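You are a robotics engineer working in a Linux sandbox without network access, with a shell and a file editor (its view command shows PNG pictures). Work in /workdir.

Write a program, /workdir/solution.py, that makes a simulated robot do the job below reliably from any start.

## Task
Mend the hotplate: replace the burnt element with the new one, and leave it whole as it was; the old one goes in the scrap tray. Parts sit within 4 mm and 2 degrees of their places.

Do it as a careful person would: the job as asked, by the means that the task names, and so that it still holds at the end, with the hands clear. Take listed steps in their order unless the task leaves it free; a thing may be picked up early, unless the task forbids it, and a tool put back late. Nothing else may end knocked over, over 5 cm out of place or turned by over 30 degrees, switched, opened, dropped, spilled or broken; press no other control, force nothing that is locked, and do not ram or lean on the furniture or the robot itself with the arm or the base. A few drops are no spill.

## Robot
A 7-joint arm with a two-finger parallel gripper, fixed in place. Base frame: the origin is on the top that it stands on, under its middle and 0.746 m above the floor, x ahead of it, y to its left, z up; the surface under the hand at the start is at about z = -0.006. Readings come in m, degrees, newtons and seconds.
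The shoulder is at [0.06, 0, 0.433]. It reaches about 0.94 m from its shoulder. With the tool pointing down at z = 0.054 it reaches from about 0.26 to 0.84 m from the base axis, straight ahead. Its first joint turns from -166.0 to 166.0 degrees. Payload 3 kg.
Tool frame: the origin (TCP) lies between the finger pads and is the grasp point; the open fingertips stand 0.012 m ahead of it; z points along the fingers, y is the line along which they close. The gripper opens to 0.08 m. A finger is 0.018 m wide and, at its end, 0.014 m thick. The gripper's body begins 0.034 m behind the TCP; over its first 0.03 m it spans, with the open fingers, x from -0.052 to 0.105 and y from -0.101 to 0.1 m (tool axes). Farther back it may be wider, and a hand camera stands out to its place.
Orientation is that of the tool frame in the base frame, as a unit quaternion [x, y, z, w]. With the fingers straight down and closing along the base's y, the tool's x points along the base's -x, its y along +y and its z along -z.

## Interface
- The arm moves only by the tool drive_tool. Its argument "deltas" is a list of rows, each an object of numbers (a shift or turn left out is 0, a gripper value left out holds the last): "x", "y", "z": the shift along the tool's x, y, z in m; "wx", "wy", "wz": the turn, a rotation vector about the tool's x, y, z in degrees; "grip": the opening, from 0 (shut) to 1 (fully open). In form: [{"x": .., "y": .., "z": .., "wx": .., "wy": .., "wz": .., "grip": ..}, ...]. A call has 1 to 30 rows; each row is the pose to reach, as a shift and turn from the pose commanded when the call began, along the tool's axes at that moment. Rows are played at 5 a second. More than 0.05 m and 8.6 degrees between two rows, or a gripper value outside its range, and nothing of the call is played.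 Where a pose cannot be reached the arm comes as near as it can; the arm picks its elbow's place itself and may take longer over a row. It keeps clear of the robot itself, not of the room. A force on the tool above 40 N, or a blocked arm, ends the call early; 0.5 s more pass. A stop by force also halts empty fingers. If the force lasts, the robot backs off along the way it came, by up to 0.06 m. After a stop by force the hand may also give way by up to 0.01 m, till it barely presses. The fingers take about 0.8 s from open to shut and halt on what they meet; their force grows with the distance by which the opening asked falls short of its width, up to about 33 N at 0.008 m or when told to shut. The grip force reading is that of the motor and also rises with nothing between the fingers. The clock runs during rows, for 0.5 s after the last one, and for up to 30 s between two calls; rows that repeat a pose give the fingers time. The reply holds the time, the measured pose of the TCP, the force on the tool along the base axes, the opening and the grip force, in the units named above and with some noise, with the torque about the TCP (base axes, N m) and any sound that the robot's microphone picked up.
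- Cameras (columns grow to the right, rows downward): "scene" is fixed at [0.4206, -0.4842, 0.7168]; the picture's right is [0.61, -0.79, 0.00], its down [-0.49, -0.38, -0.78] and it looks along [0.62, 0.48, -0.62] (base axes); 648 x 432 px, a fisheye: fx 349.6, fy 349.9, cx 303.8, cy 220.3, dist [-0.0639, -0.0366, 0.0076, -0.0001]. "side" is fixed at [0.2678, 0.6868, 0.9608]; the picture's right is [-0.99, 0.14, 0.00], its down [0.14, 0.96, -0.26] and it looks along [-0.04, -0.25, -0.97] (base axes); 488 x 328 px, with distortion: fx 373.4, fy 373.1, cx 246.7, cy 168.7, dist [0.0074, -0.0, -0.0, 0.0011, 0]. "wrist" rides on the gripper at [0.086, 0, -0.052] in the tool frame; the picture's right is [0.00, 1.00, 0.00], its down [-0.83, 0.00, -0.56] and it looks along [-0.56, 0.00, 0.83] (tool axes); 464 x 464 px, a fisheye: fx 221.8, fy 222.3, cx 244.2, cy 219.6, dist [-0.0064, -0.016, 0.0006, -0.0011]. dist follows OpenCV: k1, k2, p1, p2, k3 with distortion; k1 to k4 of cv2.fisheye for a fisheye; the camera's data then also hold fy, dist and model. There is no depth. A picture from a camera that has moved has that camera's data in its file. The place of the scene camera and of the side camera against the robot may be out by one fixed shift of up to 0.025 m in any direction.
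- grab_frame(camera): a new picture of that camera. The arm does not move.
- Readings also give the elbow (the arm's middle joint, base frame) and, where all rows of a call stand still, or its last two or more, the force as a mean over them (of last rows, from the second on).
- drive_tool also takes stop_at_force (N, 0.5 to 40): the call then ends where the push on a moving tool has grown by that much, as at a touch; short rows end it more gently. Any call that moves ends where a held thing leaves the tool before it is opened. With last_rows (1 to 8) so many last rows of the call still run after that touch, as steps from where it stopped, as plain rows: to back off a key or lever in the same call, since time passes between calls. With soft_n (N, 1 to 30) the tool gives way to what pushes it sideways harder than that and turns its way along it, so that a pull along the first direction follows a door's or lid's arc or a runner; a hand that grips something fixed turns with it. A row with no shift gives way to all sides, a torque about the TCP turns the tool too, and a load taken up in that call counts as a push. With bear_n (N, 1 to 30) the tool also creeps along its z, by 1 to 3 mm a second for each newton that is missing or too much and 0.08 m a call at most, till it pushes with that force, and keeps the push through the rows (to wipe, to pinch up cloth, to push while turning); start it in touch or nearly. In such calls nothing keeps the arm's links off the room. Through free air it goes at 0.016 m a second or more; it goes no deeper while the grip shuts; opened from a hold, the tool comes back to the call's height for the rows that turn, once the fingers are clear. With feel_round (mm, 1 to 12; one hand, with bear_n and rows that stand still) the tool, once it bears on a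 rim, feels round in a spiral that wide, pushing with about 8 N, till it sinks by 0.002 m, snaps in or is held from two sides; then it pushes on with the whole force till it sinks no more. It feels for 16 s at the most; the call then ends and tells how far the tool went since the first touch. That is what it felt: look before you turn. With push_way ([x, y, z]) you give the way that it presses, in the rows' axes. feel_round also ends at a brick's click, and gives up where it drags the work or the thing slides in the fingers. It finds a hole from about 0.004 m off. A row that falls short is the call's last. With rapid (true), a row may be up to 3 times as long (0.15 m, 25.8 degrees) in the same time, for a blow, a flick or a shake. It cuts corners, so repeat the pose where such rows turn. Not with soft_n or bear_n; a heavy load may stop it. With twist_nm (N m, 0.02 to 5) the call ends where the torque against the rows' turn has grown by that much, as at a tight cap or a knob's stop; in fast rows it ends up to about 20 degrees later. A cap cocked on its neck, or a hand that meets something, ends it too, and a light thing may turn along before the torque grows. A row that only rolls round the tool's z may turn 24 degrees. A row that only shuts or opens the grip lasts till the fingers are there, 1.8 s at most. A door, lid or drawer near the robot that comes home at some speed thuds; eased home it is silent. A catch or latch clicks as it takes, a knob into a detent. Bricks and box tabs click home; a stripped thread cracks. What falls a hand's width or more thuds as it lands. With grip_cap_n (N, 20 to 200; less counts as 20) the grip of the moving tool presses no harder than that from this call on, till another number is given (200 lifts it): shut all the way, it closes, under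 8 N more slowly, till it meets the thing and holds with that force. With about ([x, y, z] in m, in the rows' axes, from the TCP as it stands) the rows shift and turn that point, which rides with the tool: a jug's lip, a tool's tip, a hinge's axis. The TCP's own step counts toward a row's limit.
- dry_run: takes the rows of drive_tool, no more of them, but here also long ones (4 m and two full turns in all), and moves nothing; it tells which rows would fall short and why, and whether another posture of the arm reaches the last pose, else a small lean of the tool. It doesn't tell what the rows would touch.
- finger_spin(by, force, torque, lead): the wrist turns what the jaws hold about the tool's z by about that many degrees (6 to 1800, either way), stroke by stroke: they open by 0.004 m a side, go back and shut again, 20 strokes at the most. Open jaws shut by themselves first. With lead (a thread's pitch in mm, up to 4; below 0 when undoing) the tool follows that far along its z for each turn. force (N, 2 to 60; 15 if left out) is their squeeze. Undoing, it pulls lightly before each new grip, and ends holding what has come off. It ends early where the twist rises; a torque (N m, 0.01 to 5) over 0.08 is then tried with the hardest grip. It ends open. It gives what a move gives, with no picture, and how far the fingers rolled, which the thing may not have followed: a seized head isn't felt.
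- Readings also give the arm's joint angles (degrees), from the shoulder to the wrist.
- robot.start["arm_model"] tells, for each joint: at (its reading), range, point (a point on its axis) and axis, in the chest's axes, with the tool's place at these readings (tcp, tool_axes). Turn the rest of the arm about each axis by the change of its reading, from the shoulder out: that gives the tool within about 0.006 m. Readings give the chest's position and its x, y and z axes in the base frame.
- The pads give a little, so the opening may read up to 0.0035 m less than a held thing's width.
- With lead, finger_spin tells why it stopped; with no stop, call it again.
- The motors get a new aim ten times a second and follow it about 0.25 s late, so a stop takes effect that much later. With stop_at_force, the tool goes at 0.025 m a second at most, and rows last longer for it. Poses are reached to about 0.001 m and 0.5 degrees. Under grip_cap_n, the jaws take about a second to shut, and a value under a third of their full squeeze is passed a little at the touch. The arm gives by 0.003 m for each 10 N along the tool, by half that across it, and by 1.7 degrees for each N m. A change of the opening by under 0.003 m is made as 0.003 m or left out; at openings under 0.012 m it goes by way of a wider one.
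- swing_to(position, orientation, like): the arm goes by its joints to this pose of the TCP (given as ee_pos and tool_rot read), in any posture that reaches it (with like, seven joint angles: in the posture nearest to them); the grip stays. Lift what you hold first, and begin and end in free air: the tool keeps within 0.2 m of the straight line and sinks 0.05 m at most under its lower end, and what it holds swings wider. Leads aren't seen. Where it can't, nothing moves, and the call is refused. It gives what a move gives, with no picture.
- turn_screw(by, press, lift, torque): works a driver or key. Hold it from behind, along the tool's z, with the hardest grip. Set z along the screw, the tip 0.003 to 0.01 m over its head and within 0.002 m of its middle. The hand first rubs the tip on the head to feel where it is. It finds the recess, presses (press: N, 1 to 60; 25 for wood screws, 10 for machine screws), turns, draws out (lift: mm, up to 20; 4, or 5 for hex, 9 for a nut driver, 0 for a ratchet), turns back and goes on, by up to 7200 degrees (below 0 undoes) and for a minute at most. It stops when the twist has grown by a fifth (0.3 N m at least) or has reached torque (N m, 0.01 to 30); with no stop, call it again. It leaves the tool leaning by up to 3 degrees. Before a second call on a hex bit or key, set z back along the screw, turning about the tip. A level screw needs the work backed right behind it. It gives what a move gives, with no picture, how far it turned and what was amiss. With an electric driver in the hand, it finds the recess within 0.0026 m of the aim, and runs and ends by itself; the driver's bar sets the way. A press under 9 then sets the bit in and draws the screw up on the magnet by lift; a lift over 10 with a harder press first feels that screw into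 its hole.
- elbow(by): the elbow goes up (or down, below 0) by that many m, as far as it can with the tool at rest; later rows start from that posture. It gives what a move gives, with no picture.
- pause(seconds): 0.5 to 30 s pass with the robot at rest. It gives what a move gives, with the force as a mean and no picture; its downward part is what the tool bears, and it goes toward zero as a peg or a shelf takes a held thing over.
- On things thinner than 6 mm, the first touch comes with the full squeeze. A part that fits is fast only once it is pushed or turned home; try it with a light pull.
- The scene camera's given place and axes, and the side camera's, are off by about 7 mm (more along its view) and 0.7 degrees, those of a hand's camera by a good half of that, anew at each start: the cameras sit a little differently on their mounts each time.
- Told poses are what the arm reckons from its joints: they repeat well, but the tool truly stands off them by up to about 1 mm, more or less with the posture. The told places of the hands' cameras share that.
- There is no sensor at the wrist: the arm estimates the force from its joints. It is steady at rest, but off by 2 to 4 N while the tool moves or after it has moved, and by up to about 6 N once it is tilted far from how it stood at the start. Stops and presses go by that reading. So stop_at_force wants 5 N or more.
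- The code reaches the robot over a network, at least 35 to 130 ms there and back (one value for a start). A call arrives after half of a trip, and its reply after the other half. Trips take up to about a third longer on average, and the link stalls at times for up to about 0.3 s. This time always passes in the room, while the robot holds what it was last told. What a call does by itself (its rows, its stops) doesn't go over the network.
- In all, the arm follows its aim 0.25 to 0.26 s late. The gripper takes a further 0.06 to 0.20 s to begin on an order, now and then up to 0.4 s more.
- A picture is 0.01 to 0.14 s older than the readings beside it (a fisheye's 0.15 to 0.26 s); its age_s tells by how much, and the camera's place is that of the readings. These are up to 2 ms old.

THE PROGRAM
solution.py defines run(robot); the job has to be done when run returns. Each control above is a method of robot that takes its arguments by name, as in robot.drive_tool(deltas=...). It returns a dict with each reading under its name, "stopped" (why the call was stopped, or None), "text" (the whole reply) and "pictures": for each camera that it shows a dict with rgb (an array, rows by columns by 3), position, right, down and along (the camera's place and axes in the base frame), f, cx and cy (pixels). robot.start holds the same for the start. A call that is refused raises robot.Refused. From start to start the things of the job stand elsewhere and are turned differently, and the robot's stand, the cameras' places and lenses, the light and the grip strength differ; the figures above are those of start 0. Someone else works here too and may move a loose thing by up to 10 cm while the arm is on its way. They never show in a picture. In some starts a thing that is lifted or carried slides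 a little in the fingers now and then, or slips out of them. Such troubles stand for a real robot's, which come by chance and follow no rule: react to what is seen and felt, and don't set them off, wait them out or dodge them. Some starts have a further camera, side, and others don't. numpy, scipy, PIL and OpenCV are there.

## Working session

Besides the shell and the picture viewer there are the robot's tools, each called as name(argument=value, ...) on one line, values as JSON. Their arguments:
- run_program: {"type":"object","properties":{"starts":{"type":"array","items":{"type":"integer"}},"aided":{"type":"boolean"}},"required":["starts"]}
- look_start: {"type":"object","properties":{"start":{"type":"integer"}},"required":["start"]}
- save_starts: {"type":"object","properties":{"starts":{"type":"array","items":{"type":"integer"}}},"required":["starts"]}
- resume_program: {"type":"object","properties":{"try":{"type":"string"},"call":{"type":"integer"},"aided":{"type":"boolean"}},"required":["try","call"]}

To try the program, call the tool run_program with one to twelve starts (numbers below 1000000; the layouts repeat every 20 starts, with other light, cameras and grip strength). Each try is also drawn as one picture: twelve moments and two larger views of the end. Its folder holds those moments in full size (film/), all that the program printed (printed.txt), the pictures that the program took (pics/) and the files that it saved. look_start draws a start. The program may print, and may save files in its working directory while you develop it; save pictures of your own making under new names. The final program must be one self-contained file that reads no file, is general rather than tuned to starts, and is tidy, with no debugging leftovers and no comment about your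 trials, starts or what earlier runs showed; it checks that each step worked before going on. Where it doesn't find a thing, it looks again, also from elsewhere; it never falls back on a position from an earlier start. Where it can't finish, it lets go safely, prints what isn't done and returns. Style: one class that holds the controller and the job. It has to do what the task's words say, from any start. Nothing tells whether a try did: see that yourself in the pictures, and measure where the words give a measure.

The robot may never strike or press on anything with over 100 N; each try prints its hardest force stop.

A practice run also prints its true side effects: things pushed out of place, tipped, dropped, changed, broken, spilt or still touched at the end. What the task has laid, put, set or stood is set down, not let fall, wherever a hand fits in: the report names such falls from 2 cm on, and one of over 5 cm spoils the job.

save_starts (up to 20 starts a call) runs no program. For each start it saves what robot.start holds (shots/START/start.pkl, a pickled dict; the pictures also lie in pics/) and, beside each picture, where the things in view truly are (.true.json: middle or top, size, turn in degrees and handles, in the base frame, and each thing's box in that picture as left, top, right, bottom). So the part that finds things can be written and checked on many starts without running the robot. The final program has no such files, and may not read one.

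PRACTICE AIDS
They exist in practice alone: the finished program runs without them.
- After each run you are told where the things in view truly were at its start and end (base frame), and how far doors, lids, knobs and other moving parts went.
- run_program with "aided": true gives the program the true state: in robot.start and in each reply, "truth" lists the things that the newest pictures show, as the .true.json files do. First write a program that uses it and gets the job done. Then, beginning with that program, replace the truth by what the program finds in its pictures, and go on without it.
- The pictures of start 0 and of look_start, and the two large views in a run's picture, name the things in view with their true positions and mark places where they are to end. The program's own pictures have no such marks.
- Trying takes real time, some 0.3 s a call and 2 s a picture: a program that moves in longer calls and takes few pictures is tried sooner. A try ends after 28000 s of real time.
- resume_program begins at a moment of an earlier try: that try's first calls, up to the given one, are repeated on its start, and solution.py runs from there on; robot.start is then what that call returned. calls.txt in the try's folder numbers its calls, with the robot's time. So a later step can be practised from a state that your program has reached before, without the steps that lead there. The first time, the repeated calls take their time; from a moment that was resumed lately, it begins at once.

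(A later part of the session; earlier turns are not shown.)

View /workdir/pics/all_wrist.png

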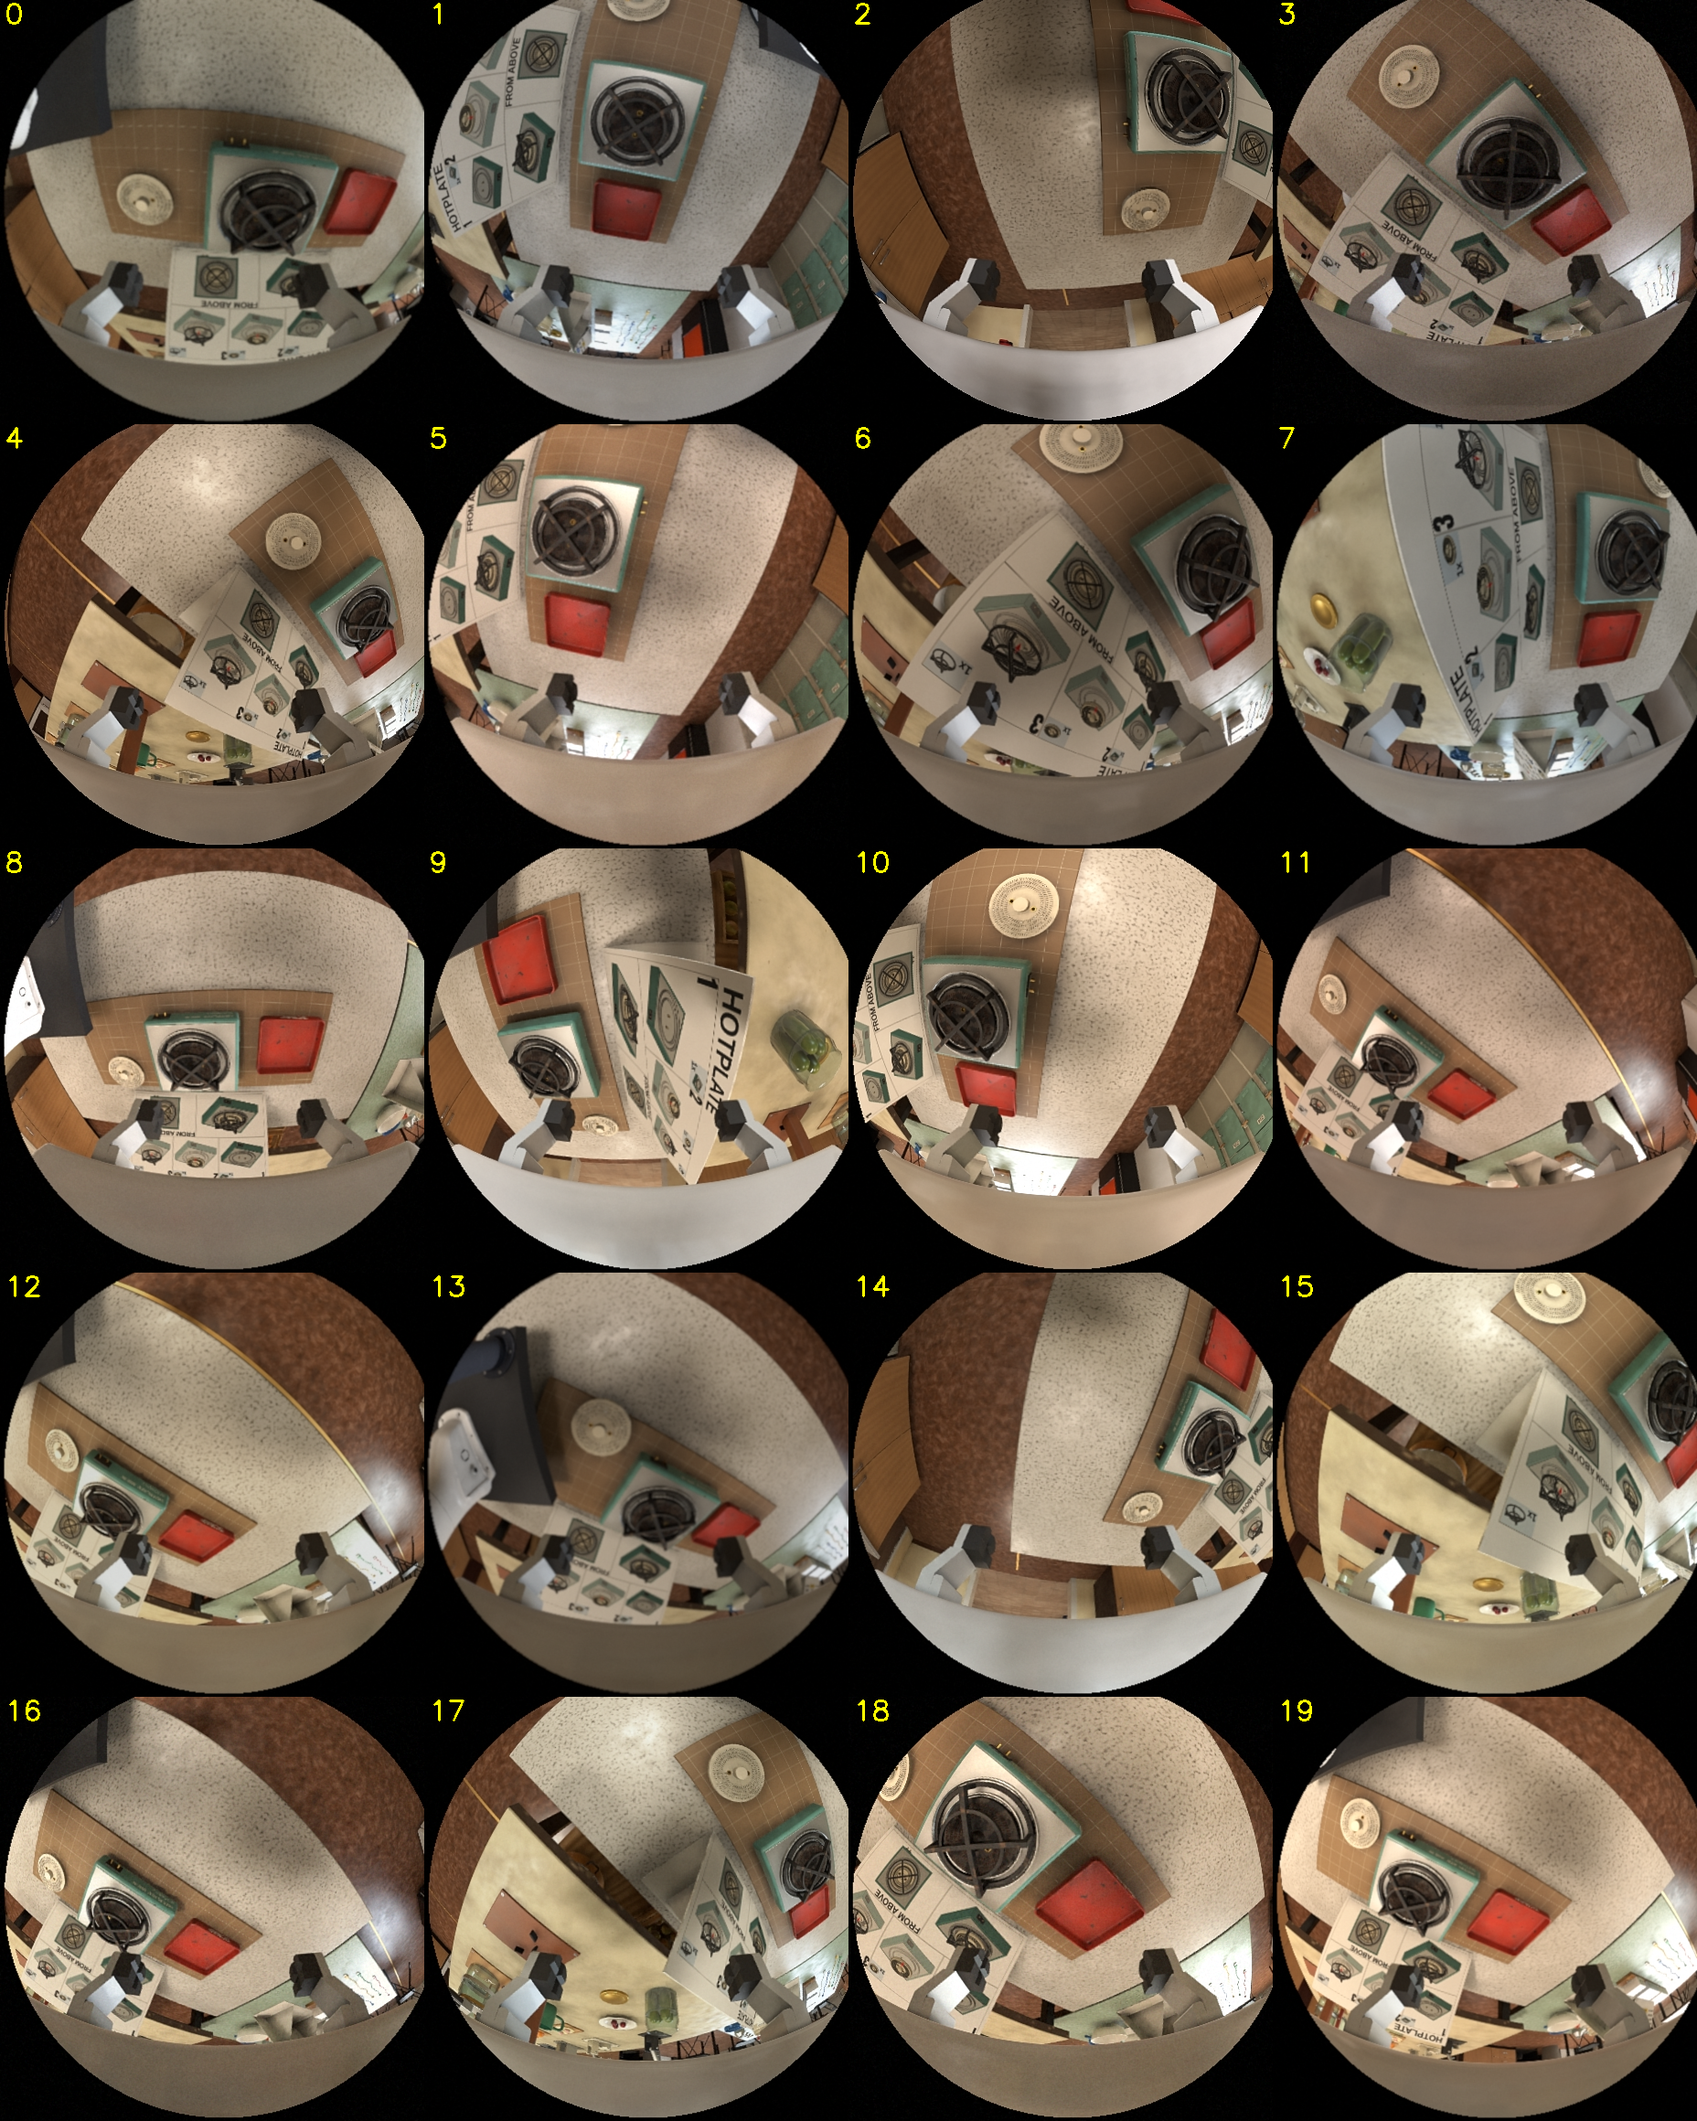

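View /workdir/pics/all_side.png

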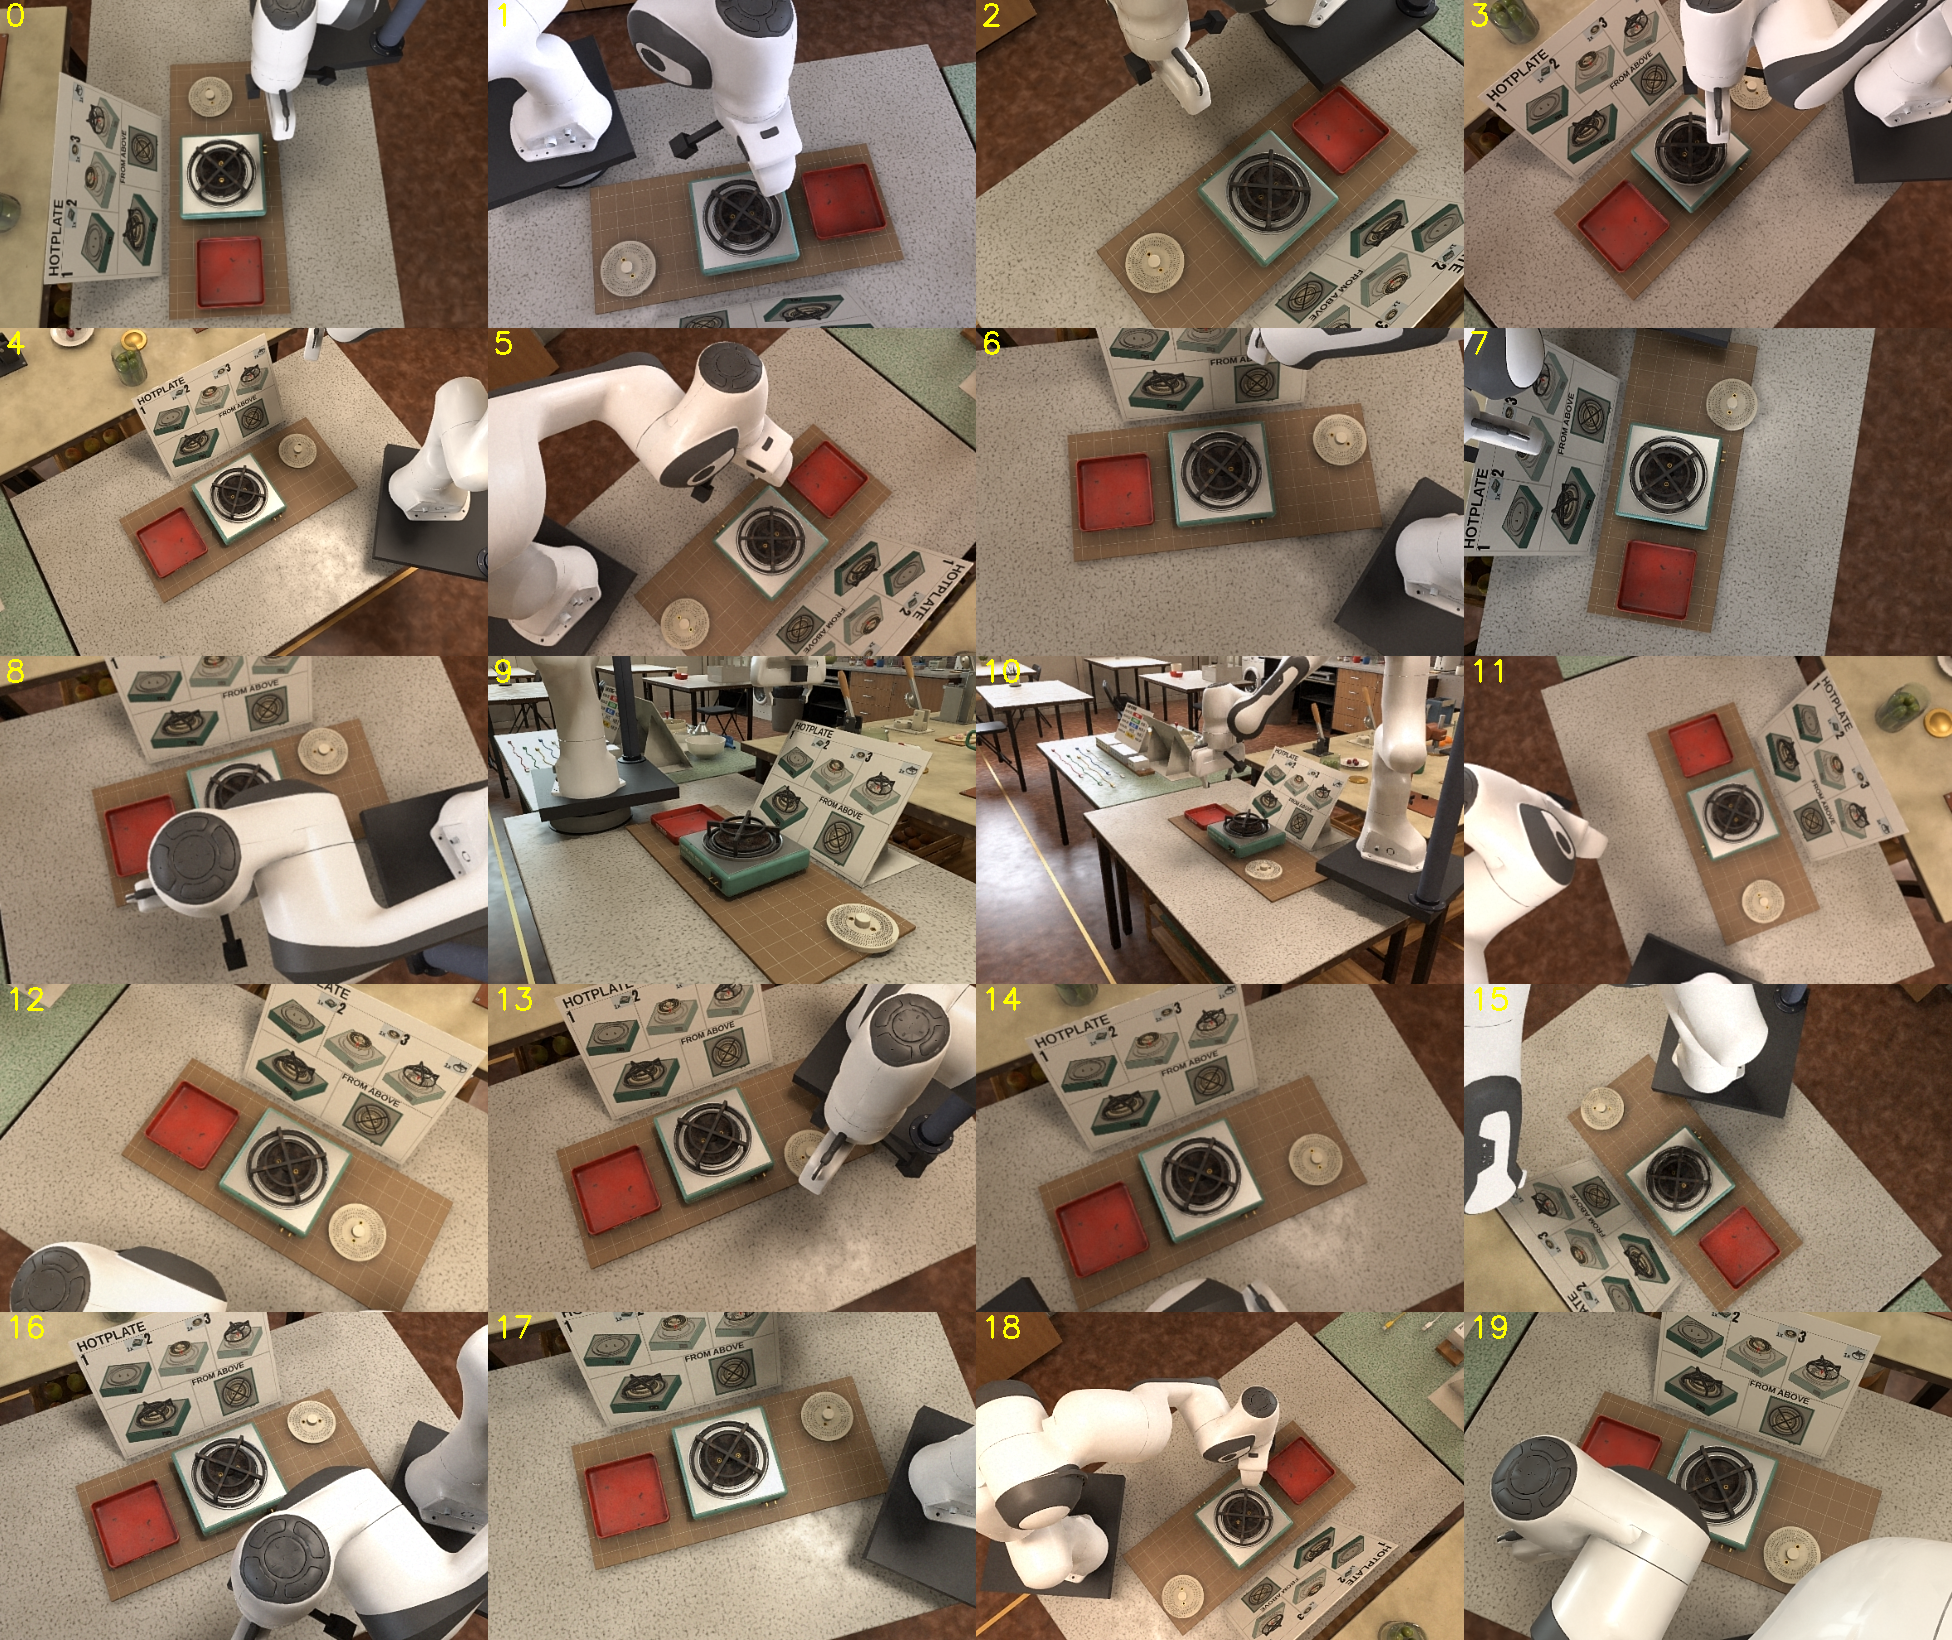

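View /workdir/pics/all_scene.png

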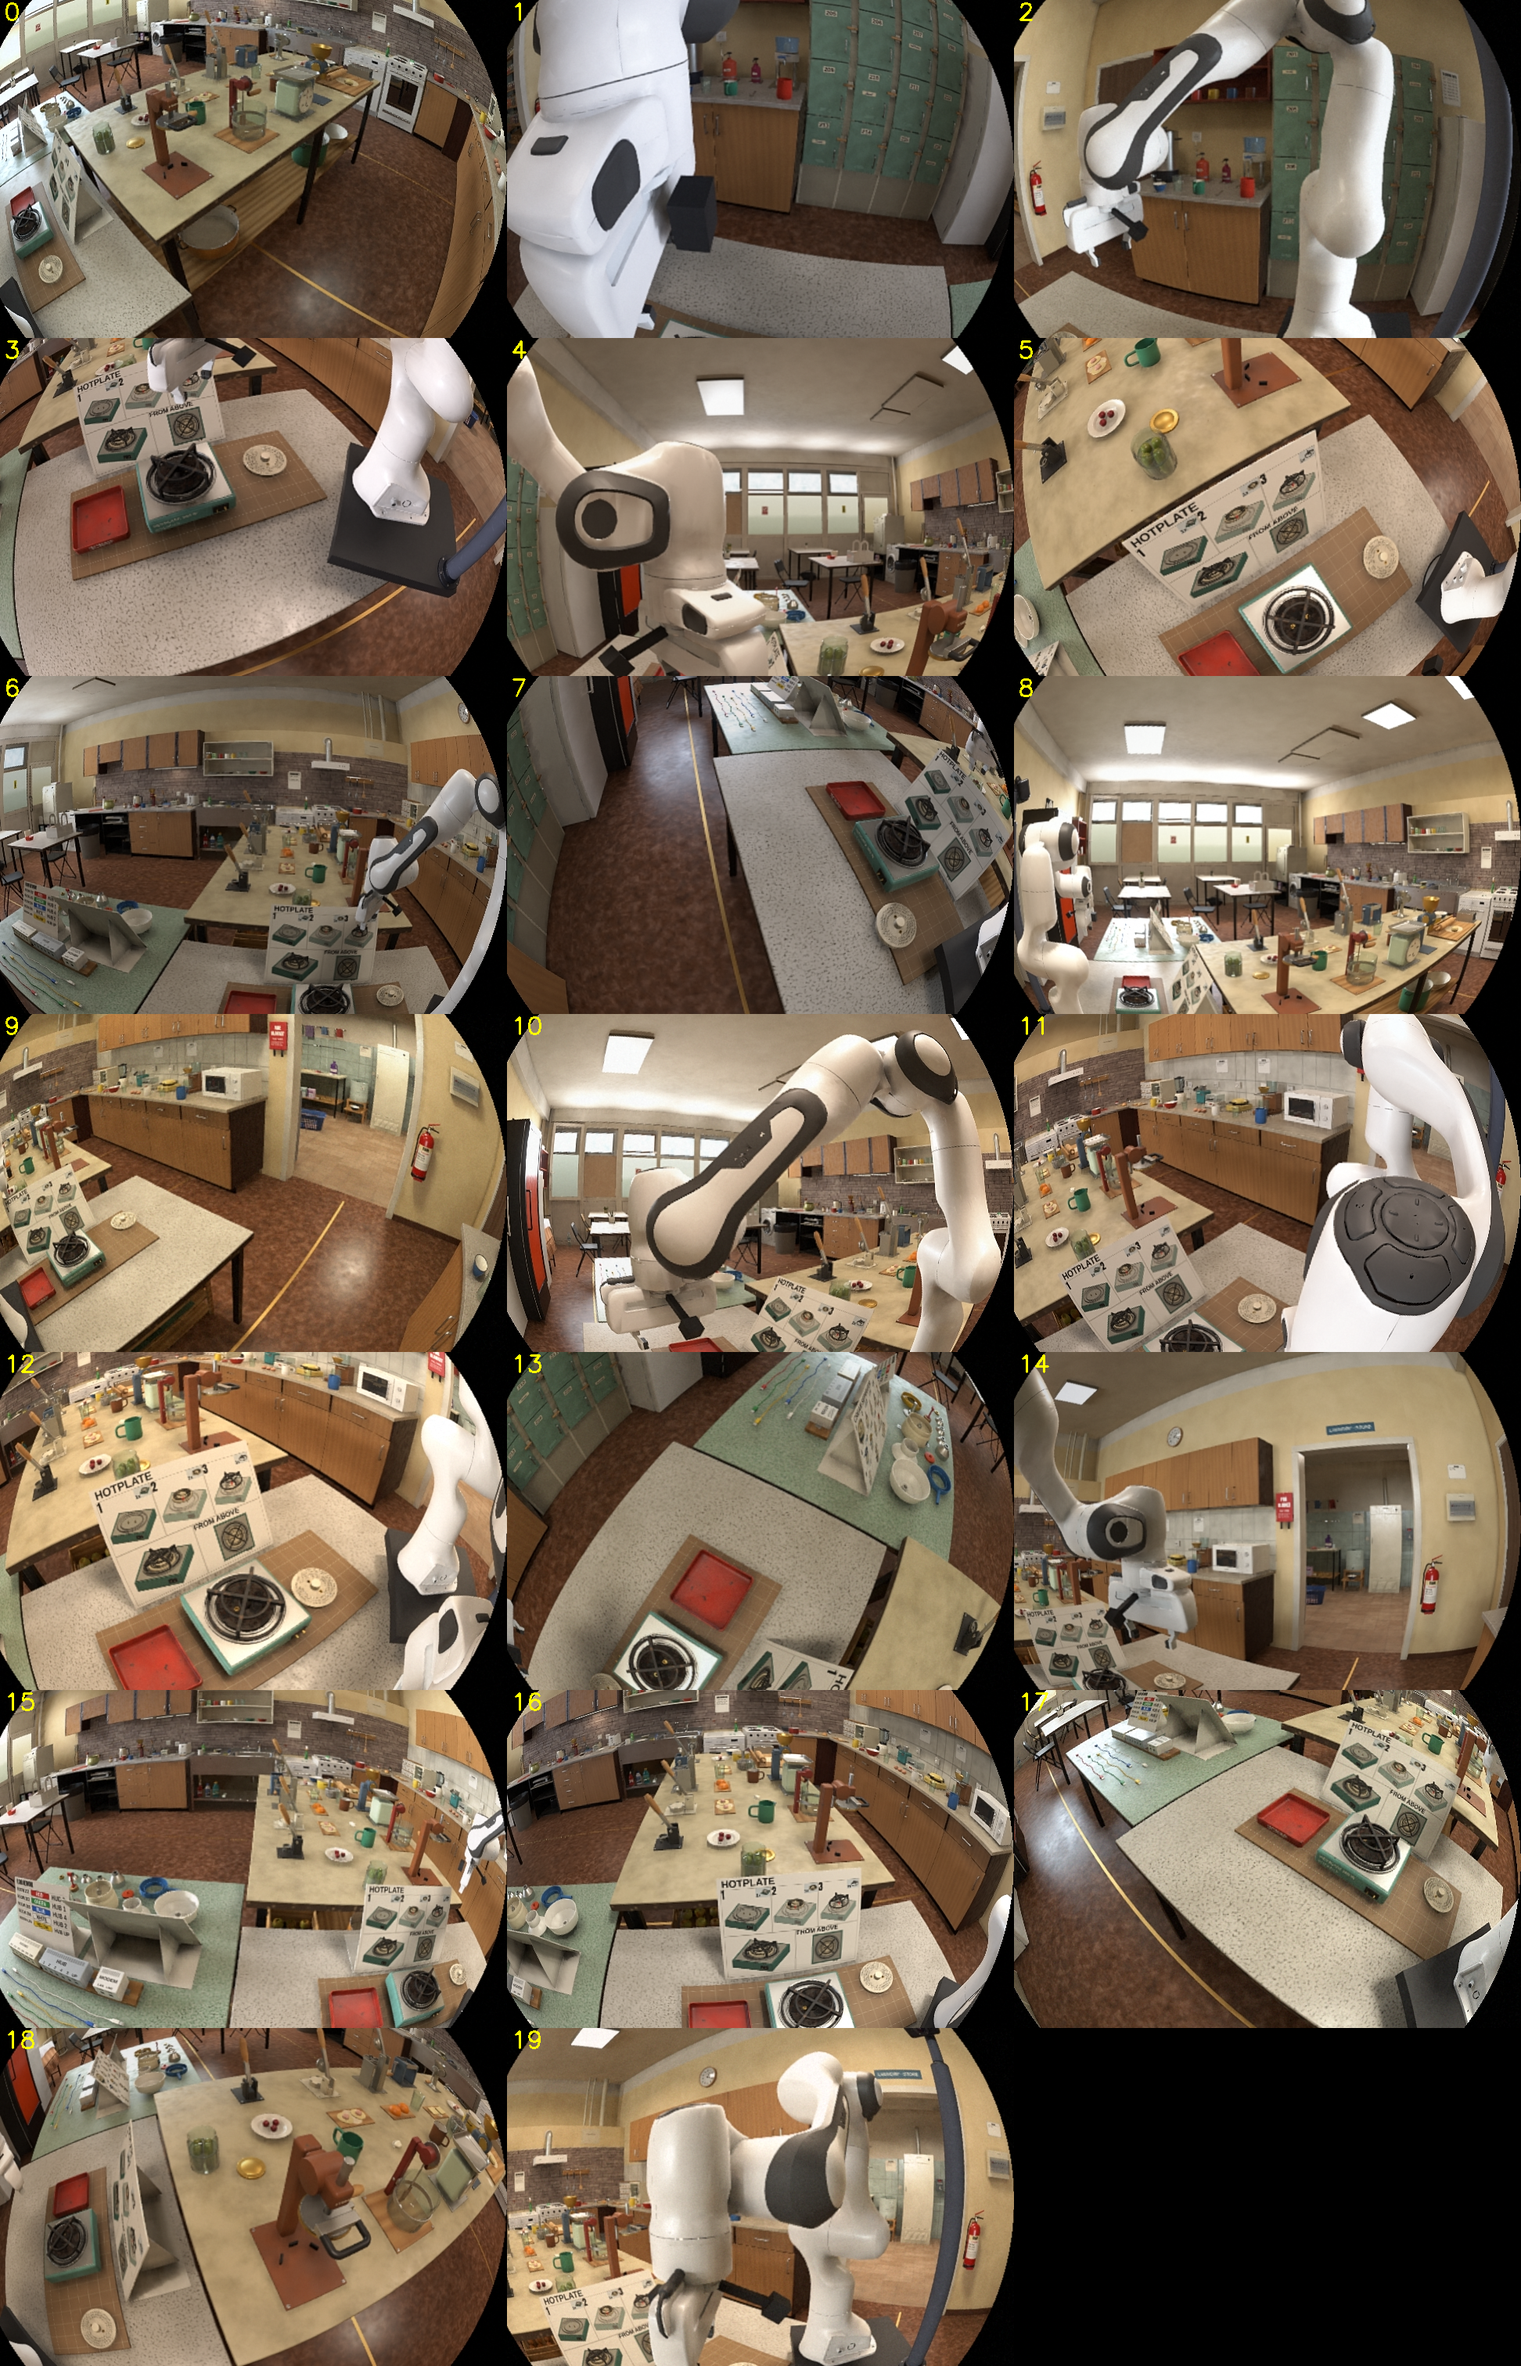

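```bash
cd /workdir; cat > base.py <<'E'
import numpy as np, cv2, pickle
from scipy.spatial.transform import Rotation as Rot
DOWN=np.diag([-1.,1,-1])
def Rz(d): return Rot.from_euler('z',d,degrees=True).as_matrix()
def Ry(d): return Rot.from_euler('y',d,degrees=True).as_matrix()
def att(yaw,pitch=0):
    # pitch>0 turns the camera's view toward straight down
    return Rz(yaw)@Ry(pitch)@DOWN
class B:
    def __init__(s,robot):
        s.r=robot; s.last=robot.start; s.p=np.array(s.last['ee_pos']); s.R=Rot.from_quat(s.last['tool_rot']).as_matrix(); s.n=0
        s.T={}; s.upd(robot.start)
    def upd(s,r):
        for t in r.get('truth',None) or []:
            if isinstance(t,dict): s.T[t['name']]=t
    def move(s,p=None,R=None,grip=None,step=0.04,hold=0,**kw):
        p=s.p if p is None else np.array(p,float); R=s.R if R is None else R
        while True:
            d=s.R.T@(p-s.p); w=Rot.from_matrix(s.R.T@R).as_rotvec(degrees=True)
            n=max(1,int(np.ceil(max(np.linalg.norm(d)/step,np.linalg.norm(w)/8))))
            m=min(n,30-hold)
            rows=[dict(zip(['x','y','z','wx','wy','wz'],map(float,np.r_[d,w]*(i+1)/n))) for i in range(m)]
            rows+=[dict(rows[-1]) for _ in range(hold)]
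            if grip is not None:
                for r in rows: r['grip']=grip
            r=s.r.drive_tool(deltas=rows,**kw); s.last=r; s.upd(r)
            if r['stopped']:
                print('STOP',r['stopped']); s.p=np.array(r['ee_pos']); s.R=Rot.from_quat(r['tool_rot']).as_matrix(); return r
            s.p=s.p+s.R@d*m/n; s.R=s.R@Rot.from_rotvec(w*m/n,degrees=True).as_matrix()
            if m==n: return r
    def show(s,tag=''):
        r=s.last
        e=Rot.from_matrix(Rot.from_quat(r['tool_rot']).as_matrix()@s.R.T).as_rotvec(degrees=True)
        print(tag,'t',r['t'],'pos',r['ee_pos'],'err',np.round((np.array(r['ee_pos'])-s.p)*1000,1),np.round(e,2),'F',r['contact_force'],'T',r['ft_torque'],'w',r['width'],r['grasp_force'],r['joint angles'])
    def pic(s,tag,cam='wrist'):
        r=s.r.grab_frame(camera=cam); s.upd(r)
        pickle.dump(dict(r,T=dict(s.T)),open(f'{tag}.pkl','wb')); return r
    def view(s,target,yaw,pitch,dist):
        R=att(yaw,pitch); al=R@np.array([-0.5623,0,0.8269]); c=np.array(target)-al*dist
        return c-R@np.array([0.086,0,-0.052]),R
E
cat > e1.py <<'E'
def run(robot):
    b=B(robot); print(robot.start.get('truth'))
    c=np.array([0.303,0.447,0.09])
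    b.move([0.25,0.42,0.32]); b.show(); print(b.last['text'], b.last.keys(), b.last['pictures'].keys())
    p,R=b.view(c,-5,34,0.19); b.move(p,R,hold=2); b.show(); r=b.pic('top'); print(r['text'],r.keys(),{k:v for k,v in r['pictures']['wrist'].items() if k!='rgb'})
    b.move([c[0],c[1],0.15],att(-5),hold=2); b.show(); b.pic('a0')
    b.move([c[0],c[1],0.15],att(40),hold=2); b.show(); b.pic('a1')
    b.move([c[0],c[1],0.15],att(85),hold=2); b.show(); b.pic('a2')
    b.move([c[0],c[1]-0.08,0.135],att(85),hold=2); b.show(); b.pic('a3')
    b.move([c[0],c[1]-0.08,0.2],att(-5),hold=2)
    b.move([0.42,0.45,0.2],att(-5,-25),hold=2); b.show(); b.pic('l0')
    b.move([0.45,0.35,0.2],att(-5,-25),hold=2); b.show(); b.pic('l1')
    b.move([0.45,0.53,0.2],att(-5,-25),hold=2); b.show(); b.pic('l2')
    b.move([0.33,0.3,0.22],att(40))
    n=np.array([0.309,0.215,0.02])
    p,R=b.view(n,-5,34,0.19); b.move(p,R,hold=2); b.show(); b.pic('n0')
    b.move([n[0],n[1],0.07],att(-5),hold=2); b.show(); b.pic('n1')
    b.move([n[0],n[1],0.2],att(-5),hold=2)
E
cat base.py e1.py > solution.py
```

```text
(no output)
```

run_program(starts=[0], aided=true)

```text
start 0: the program ran to its end; ended at 29 s after 24 calls; force stops 0; side effects: none; picture: runs/002_start0/film.png
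truly, at the start (base frame, m): pan grid middle [0.303, 0.447, 0.083], turned -95.0 degrees; new element middle [0.309, 0.215, 0.017], turned -81.0 degrees; burnt element middle [0.303, 0.447, 0.075], turned -95.0 degrees; hotplate scrap top [0.315, 0.682, 0.007], turned -95.0 degrees; hotplate case middle [0.298, 0.447, 0.038], turned -95.0 degrees; brown board middle [0.298, 0.447, -0.001], turned -95.0 degrees; scrap tray middle [0.315, 0.682, 0.017], turned -95.0 degrees; hotplate leaflet middle [0.563, 0.452, 0.127], turned -95.0 degrees
truly, at the end (base frame, m): pan grid middle [0.303, 0.447, 0.083], turned -95.0 degrees; new element middle [0.309, 0.215, 0.017], turned -81.0 degrees; burnt element middle [0.303, 0.447, 0.075], turned -95.0 degrees; hotplate scrap top [0.315, 0.682, 0.007], turned -95.0 degrees; hotplate case middle [0.298, 0.447, 0.038], turned -95.0 degrees; brown board middle [0.298, 0.447, -0.001], turned -95.0 degrees; hotplate leaflet middle [0.563, 0.452, 0.127], turned -95.0 degrees
f: [50.0, -270.0]
chest position: [-0.0, -0.0, 0.4329]
chest axes: [[1.0, 0.0, 0.0], [0.0, 1.0, 0.0], [0.0, 0.0, 1.0]] dict_keys(['stopped', 'text', 't', 'ee_pos', 'tool_rot', 'contact_force', 'ft_torque', 'width', 'grasp_force', 'joint angles', 'elbow', "joints allow a turn about the tool's z of", 'chest position', 'chest axes', 'truth', 'pictures']) dict_keys([])
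 t 3.1 pos [0.3443, 0.4434, 0.1887] err [-0.   0.  -0.1] [ 0.23 -0.04  0.26] F [-2.2, -1.4, -0.1] T [0.15, -0.08, -0.14] w 0.0801 0.0 [53.1, 29.4, -3.8, 115.4, 33.5, 61.4, 31.0]
taken dict_keys(['stopped', 'text', 'taken', 'truth', 'pictures']) {'position': array([0.3006, 0.4458, 0.2795]), 'right': array([0.0824, 0.9966, 0.0051]), 'down': array([ 0.9966, -0.0825,  0.0031]), 'along': array([ 0.0035,  0.0048, -1.    ]), 'f': 221.8, 'cx': 244.2, 'cy': 219.6, 'fy': 222.3, 'dist': array([-0.0064, -0.016 ,  0.0006, -0.0011]), 'model': 'fisheye', 'age_s': 0.219}
 t 5.2 pos [0.3033, 0.4466, 0.1505] err [ 0.3 -0.4  0.5] [-0.11  0.    0.3 ] F [0.1, -1.2, -0.3] T [0.05, -0.09, -0.08] w 0.0801 0.1 [77.7, 25.4, -14.1, 134.0, 16.1, 22.1, 54.6]
 t 7.4 pos [0.3031, 0.4468, 0.1503] err [ 0.1 -0.2  0.3] [-0.14 -0.29  0.13] F [-1.0, -1.8, -0.6] T [0.23, -0.1, 0.02] w 0.0801 0.0 [67.6, 24.7, -5.3, 134.4, 5.4, 21.1, 17.7]
 t 9.7 pos [0.3029, 0.4467, 0.15] err [-0.1 -0.3  0. ] [ 0.08 -0.08  0.06] F [-1.3, -0.7, 0.8] T [0.15, -0.12, 0.06] w 0.0801 0.1 [58.5, 24.6, 2.6, 134.5, -3.0, 20.9, -21.5]
 t 11.4 pos [0.3029, 0.3666, 0.135] err [-0.1 -0.4  0. ] [ 0.08 -0.08  0.06] F [-2.0, -1.2, -0.5] T [0.07, -0.2, -0.01] w 0.0801 0.1 [53.4, 20.8, 2.3, 146.9, -3.7, 12.3, -25.9]
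 t 16.6 pos [0.4201, 0.4505, 0.2005] err [0.1 0.5 0.5] [0.15 0.15 0.1 ] F [-1.9, -1.5, -0.2] T [0.18, -0.18, 0.1] w 0.0801 0.1 [89.7, 29.0, -36.0, 129.1, -20.3, 16.2, 82.9]
 t 18.2 pos [0.45, 0.3501, 0.2] err [0.  0.1 0. ] [0.15 0.15 0.1 ] F [-2.0, -0.4, -0.4] T [0.0, -0.22, 0.09] w 0.0801 0.0 [88.0, 24.6, -44.3, 140.9, -26.7, 6.3, 79.7]
 t 20.2 pos [0.4495, 0.5297, 0.1999] err [-0.5 -0.3 -0.1] [0.15 0.15 0.1 ] F [-1.2, -0.9, -0.1] T [0.18, -0.01, 0.11] w 0.0801 0.1 [82.7, 37.6, -27.9, 111.2, -14.5, 24.8, 78.9]
 t 24.8 pos [0.3502, 0.2111, 0.1194] err [-0.1 -0.3  0.6] [-0.1  -0.14 -0.  ] F [-1.1, 0.9, 0.0] T [-0.11, -0.1, -0.03] w 0.0801 0.1 [43.3, 24.6, -12.4, 140.5, 32.5, 49.4, 7.0]
 t 26.9 pos [0.3092, 0.2153, 0.0701] err [0.2 0.3 0.1] [-0.11  0.   -0.16] F [0.0, -0.3, 0.5] T [0.04, 0.01, 0.02] w 0.0801 0.2 [37.0, 31.1, 15.6, 154.4, 61.1, -9.2, -5.2]
```

```bash
cd /workdir; ls runs/002_start0 runs/002_start0/*/; head -c 3500 runs/002_start0/printed.txt | tail -c 2200; cat > mont.py <<'E'
import pickle,sys,cv2,numpy as np
def load(run,n): return pickle.load(open(f'{run}/{n}.pkl','rb'))['pictures']['wrist']
def mont(ims,nc,out):
    ims=list(ims)
    while len(ims)%nc: ims.append(ims[0]*0)
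    cv2.imwrite(out,np.vstack([np.hstack(ims[i:i+nc]) for i in range(0,len(ims),nc)])[...,::-1])
if __name__=='__main__':
    run=sys.argv[1]; sc=float(sys.argv[2]); nc=int(sys.argv[3])
    mont([cv2.resize(load(run,n)['rgb'],None,fx=sc,fy=sc,interpolation=cv2.INTER_CUBIC) for n in sys.argv[4:]],nc,'pics/m.png')
E
python3 mont.py runs/002_start0 1.6 2 top a0 a1 a3
```

```text
runs/002_start0:
a0.pkl
a1.pkl
a2.pkl
a3.pkl
calls.txt
film
film.png
l0.pkl
l1.pkl
l2.pkl
n0.pkl
n1.pkl
pics
printed.txt
solution.py
top.pkl

runs/002_start0/film/:
00_0s.png
01_5s.png
02_5s.png
03_11s.png
04_11s.png
05_17s.png
06_17s.png
07_22s.png
08_22s.png
09_29s.png
10_29s.png
11_29s.png

runs/002_start0/pics/:
000_scene.json
000_scene.png
000_side.json
000_side.png
000_wrist.json
000_wrist.png
003_wrist.json
003_wrist.png
006_wrist.json
006_wrist.png
008_wrist.json
008_wrist.png
010_wrist.json
010_wrist.png
013_wrist.json
013_wrist.png
017_wrist.json
017_wrist.png
019_wrist.json
019_wrist.png
021_wrist.json
021_wrist.png
025_wrist.json
025_wrist.png
027_wrist.json
027_wrist.png
03, 0.4198, 0.3198]
tool_rot: [0.0, 1.0, -0.001, -0.001]
contact_force: [-1.7, -1.1, -0.9]
ft_torque: [0.05, -0.26, 0.02]
width: 0.0801
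grasp_force: 0.1
joint angles: [68.1, -5.2, -2.5, 142.8, -0.2, 42.5, 65.7]
elbow: [0.0832, 0.0478, 0.7549]
joints allow a turn about the tool's z of: [50.0, -270.0]
chest position: [-0.0, -0.0, 0.4329]
chest axes: [[1.0, 0.0, 0.0], [0.0, 1.0, 0.0], [0.0, 0.0, 1.0]] dict_keys(['stopped', 'text', 't', 'ee_pos', 'tool_rot', 'contact_force', 'ft_torque', 'width', 'grasp_force', 'joint angles', 'elbow', "joints allow a turn about the tool's z of", 'chest position', 'chest axes', 'truth', 'pictures']) dict_keys([])
 t 3.1 pos [0.3443, 0.4434, 0.1887] err [-0.   0.  -0.1] [ 0.23 -0.04  0.26] F [-2.2, -1.4, -0.1] T [0.15, -0.08, -0.14] w 0.0801 0.0 [53.1, 29.4, -3.8, 115.4, 33.5, 61.4, 31.0]
taken dict_keys(['stopped', 'text', 'taken', 'truth', 'pictures']) {'position': array([0.3006, 0.4458, 0.2795]), 'right': array([0.0824, 0.9966, 0.0051]), 'down': array([ 0.9966, -0.0825,  0.0031]), 'along': array([ 0.0035,  0.0048, -1.    ]), 'f': 221.8, 'cx': 244.2, 'cy': 219.6, 'fy': 222.3, 'dist': array([-0.0064, -0.016 ,  0.0006, -0.0011]), 'model': 'fisheye', 'age_s': 0.219}
 t 5.2 pos [0.3033, 0.4466, 0.1505] err [ 0.3 -0.4  0.5] [-0.11  0.    0.3 ] F [0.1, -1.2, -0.3] T [0.05, -0.09, -0.08] w 0.0801 0.1 [77.7, 25.4, -14.1, 134.0, 16.1, 22.1, 54.6]
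 t 7.4 pos [0.3031, 0.4468, 0.1503] err [ 0.1 -0.2  0.3] [-0.14 -0.29  0.13] F [-1.0, -1.8, -0.6] T [0.23, -0.1, 0.02] w 0.0801 0.0 [67.6, 24.7, -5.3, 134.4, 5.4, 21.1, 17.7]
 t 9.7 pos [0.3029, 0.4467, 0.15] err [-0.1 -0.3  0. ] [ 0.08 -0.08  0.06] F [-1.3, -0.7, 0.8] T [0.15, -0.12, 0.06] w 0.0801 0.1 [58.5, 24.6, 2.6, 134.5, -3.0, 20.9, -21.5]
 t 11.4 pos [0.3029, 0.3666, 0.135] err [-0.1 -0.4  0. ] [ 0.08 -0.08  0.06] F [-2.0, -1.2, -0.5] T [0.07, -0.2, -0.01] w 0.0801 0.1 [53.4, 20.8, 2.3, 146.9, -3.7, 12.3, -25.9]
 t 16.6 pos [0.4201, 0.4505, 0.2005] err [0.1 0.5 0.5] [0.15 0.15 0.1 ] F [-1.9, -1.5, -0.2] T [0.18, -0.18, 0.1] w 0.0801 0.1 [89.7, 29.0, -36.0, 129.1, -20.3, 16.2, 82.9]
 t 18.2 pos [0.45, 0.3501, 0.2] err [0.  0.1 0. ] [0.15 0.15 0.1 ] F [-2.0, -0.4, -0.4] T [0.0, -0.22, 0.09] w
```

View /workdir/pics/m.png

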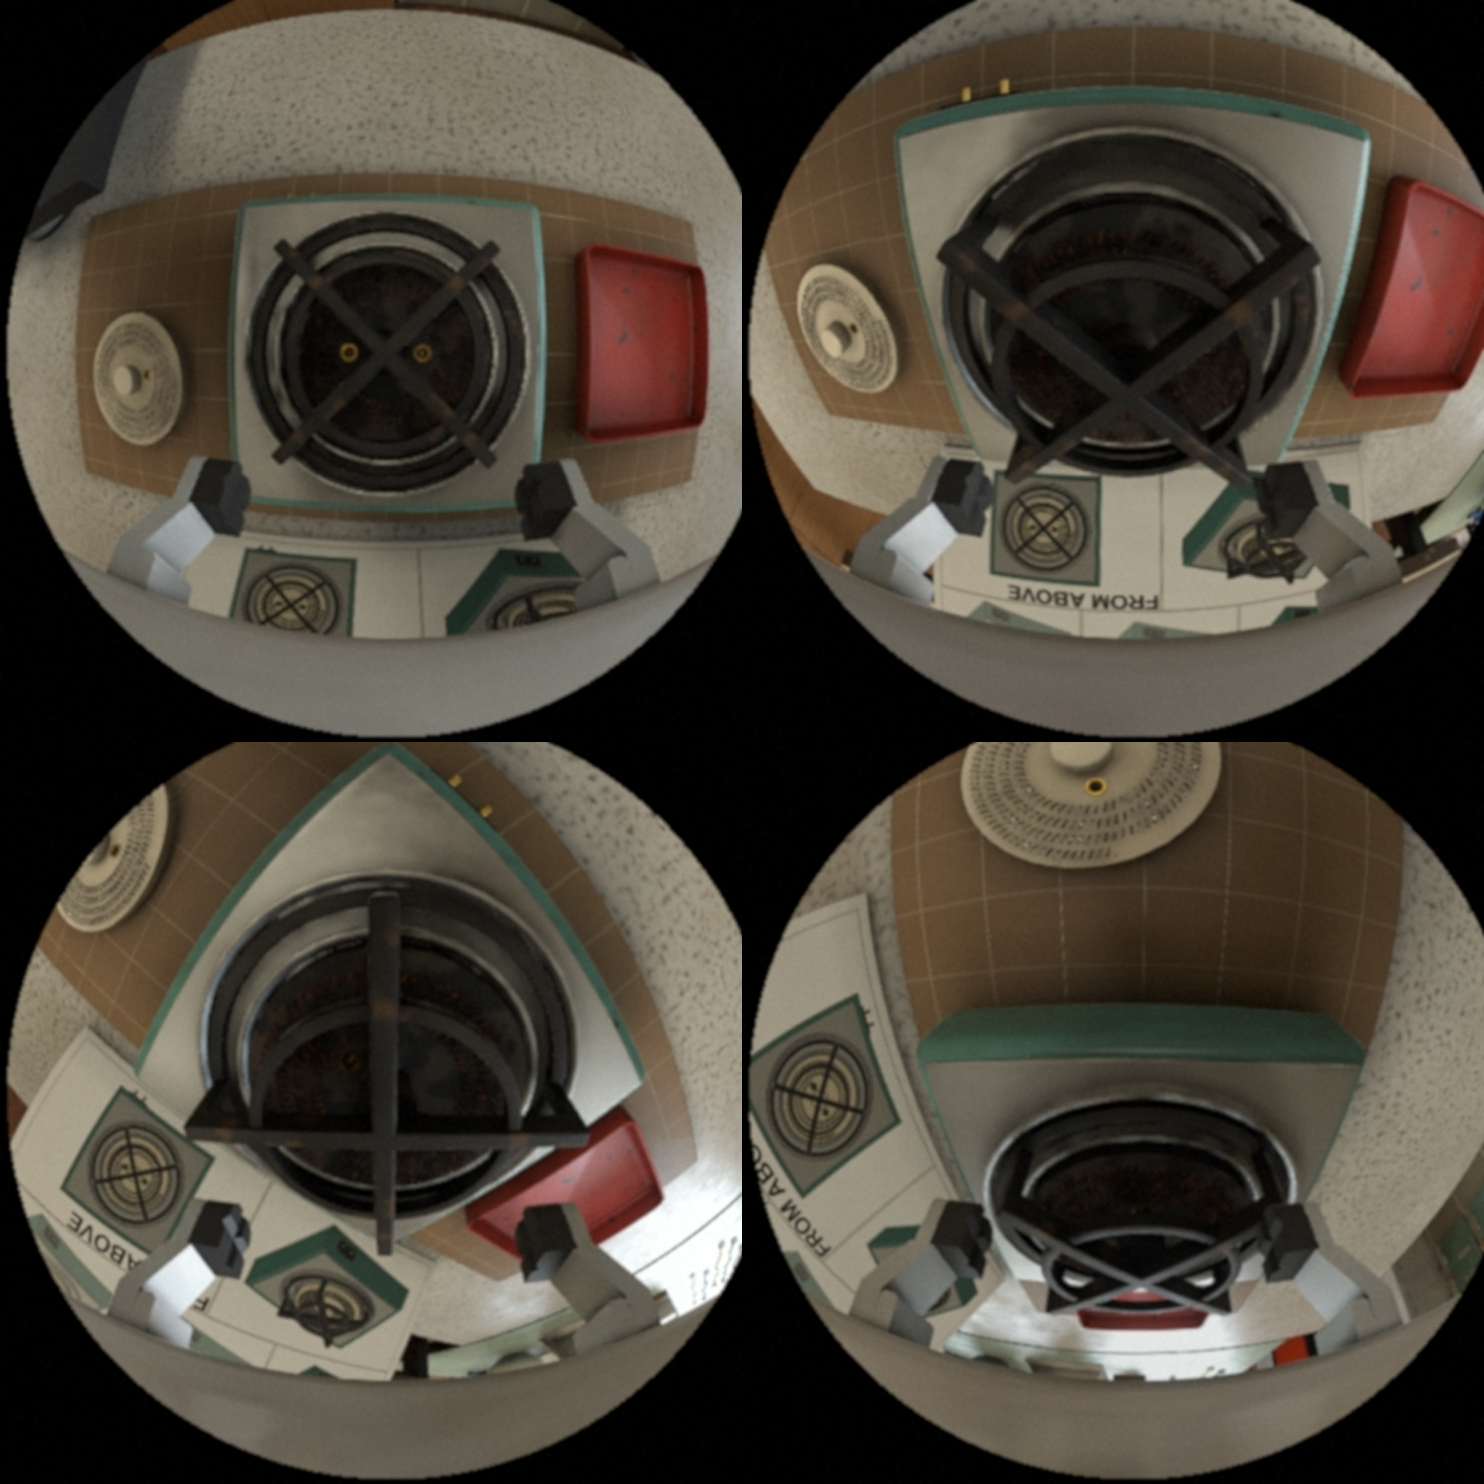

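```bash
cd /workdir; cat > cam.py <<'E'
import numpy as np,cv2
def project(c,P):
    d=np.asarray(P,float)-np.asarray(c['position'])
    x,y,z=d@np.asarray(c['right']),d@np.asarray(c['down']),d@np.asarray(c['along'])
    k=c['dist']
    if c['model']=='fisheye':
        r=np.hypot(x,y)+1e-12; t=np.arctan2(r,z); t2=t*t
        s=t*(1+t2*(k[0]+t2*(k[1]+t2*(k[2]+t2*k[3]))))/r
        u,v=x*s,y*s
    else:
        a,b=x/z,y/z; r2=a*a+b*b; s=1+r2*(k[0]+r2*(k[1]+r2*k[4]))
        u=a*s+2*k[2]*a*b+k[3]*(r2+2*a*a); v=b*s+k[2]*(r2+2*b*b)+2*k[3]*a*b
    return np.stack([c['cx']+c['f']*u,c['cy']+c['fy']*v],-1)
def plane(c,o,ex,ey,w,h,res):
    a=np.arange(-w/2,w/2,res); b=np.arange(-h/2,h/2,res)
    P=np.array(o)+a[None,:,None]*np.array(ex)+b[:,None,None]*np.array(ey)
    m=project(c,P).astype(np.float32)
    return cv2.remap(c['rgb'],m[...,0],m[...,1],cv2.INTER_CUBIC)
def top(c,o,yaw,w,res):
    a=np.radians(yaw); return plane(c,o,[np.cos(a),np.sin(a),0],[np.sin(a),-np.cos(a),0],w,w,res)
def gam(i,g=0.55): return (255*(i/255.)**g).astype(np.uint8)
E
python3 -c "
from cam import *; from mont import *
r='runs/002_start0'
a=np.radians(-95); ex=np.array([np.cos(a),np.sin(a),0]); n=np.array([-np.sin(a),np.cos(a),0]); up=n*np.sin(.45)+np.array([0,0,np.cos(.45)])
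o=np.array([0.53,0.455,0.13])
i1=plane(load(r,'l2'),o-ex*.1,ex,-up,.26,.3,.0004);i2=plane(load(r,'l1'),o+ex*.08,ex,-up,.26,.3,.0004)
mont([i1,i2],2,'pics/m.png')
mont([cv2.resize(load(r,'n0')['rgb'][130:310,150:330],None,fx=4,fy=4,interpolation=cv2.INTER_CUBIC),cv2.resize(load(r,'n1')['rgb'][100:340,120:360],None,fx=3,fy=3,interpolation=cv2.INTER_CUBIC)],2,'pics/m2.png')
"
```

```text
(no output)
```

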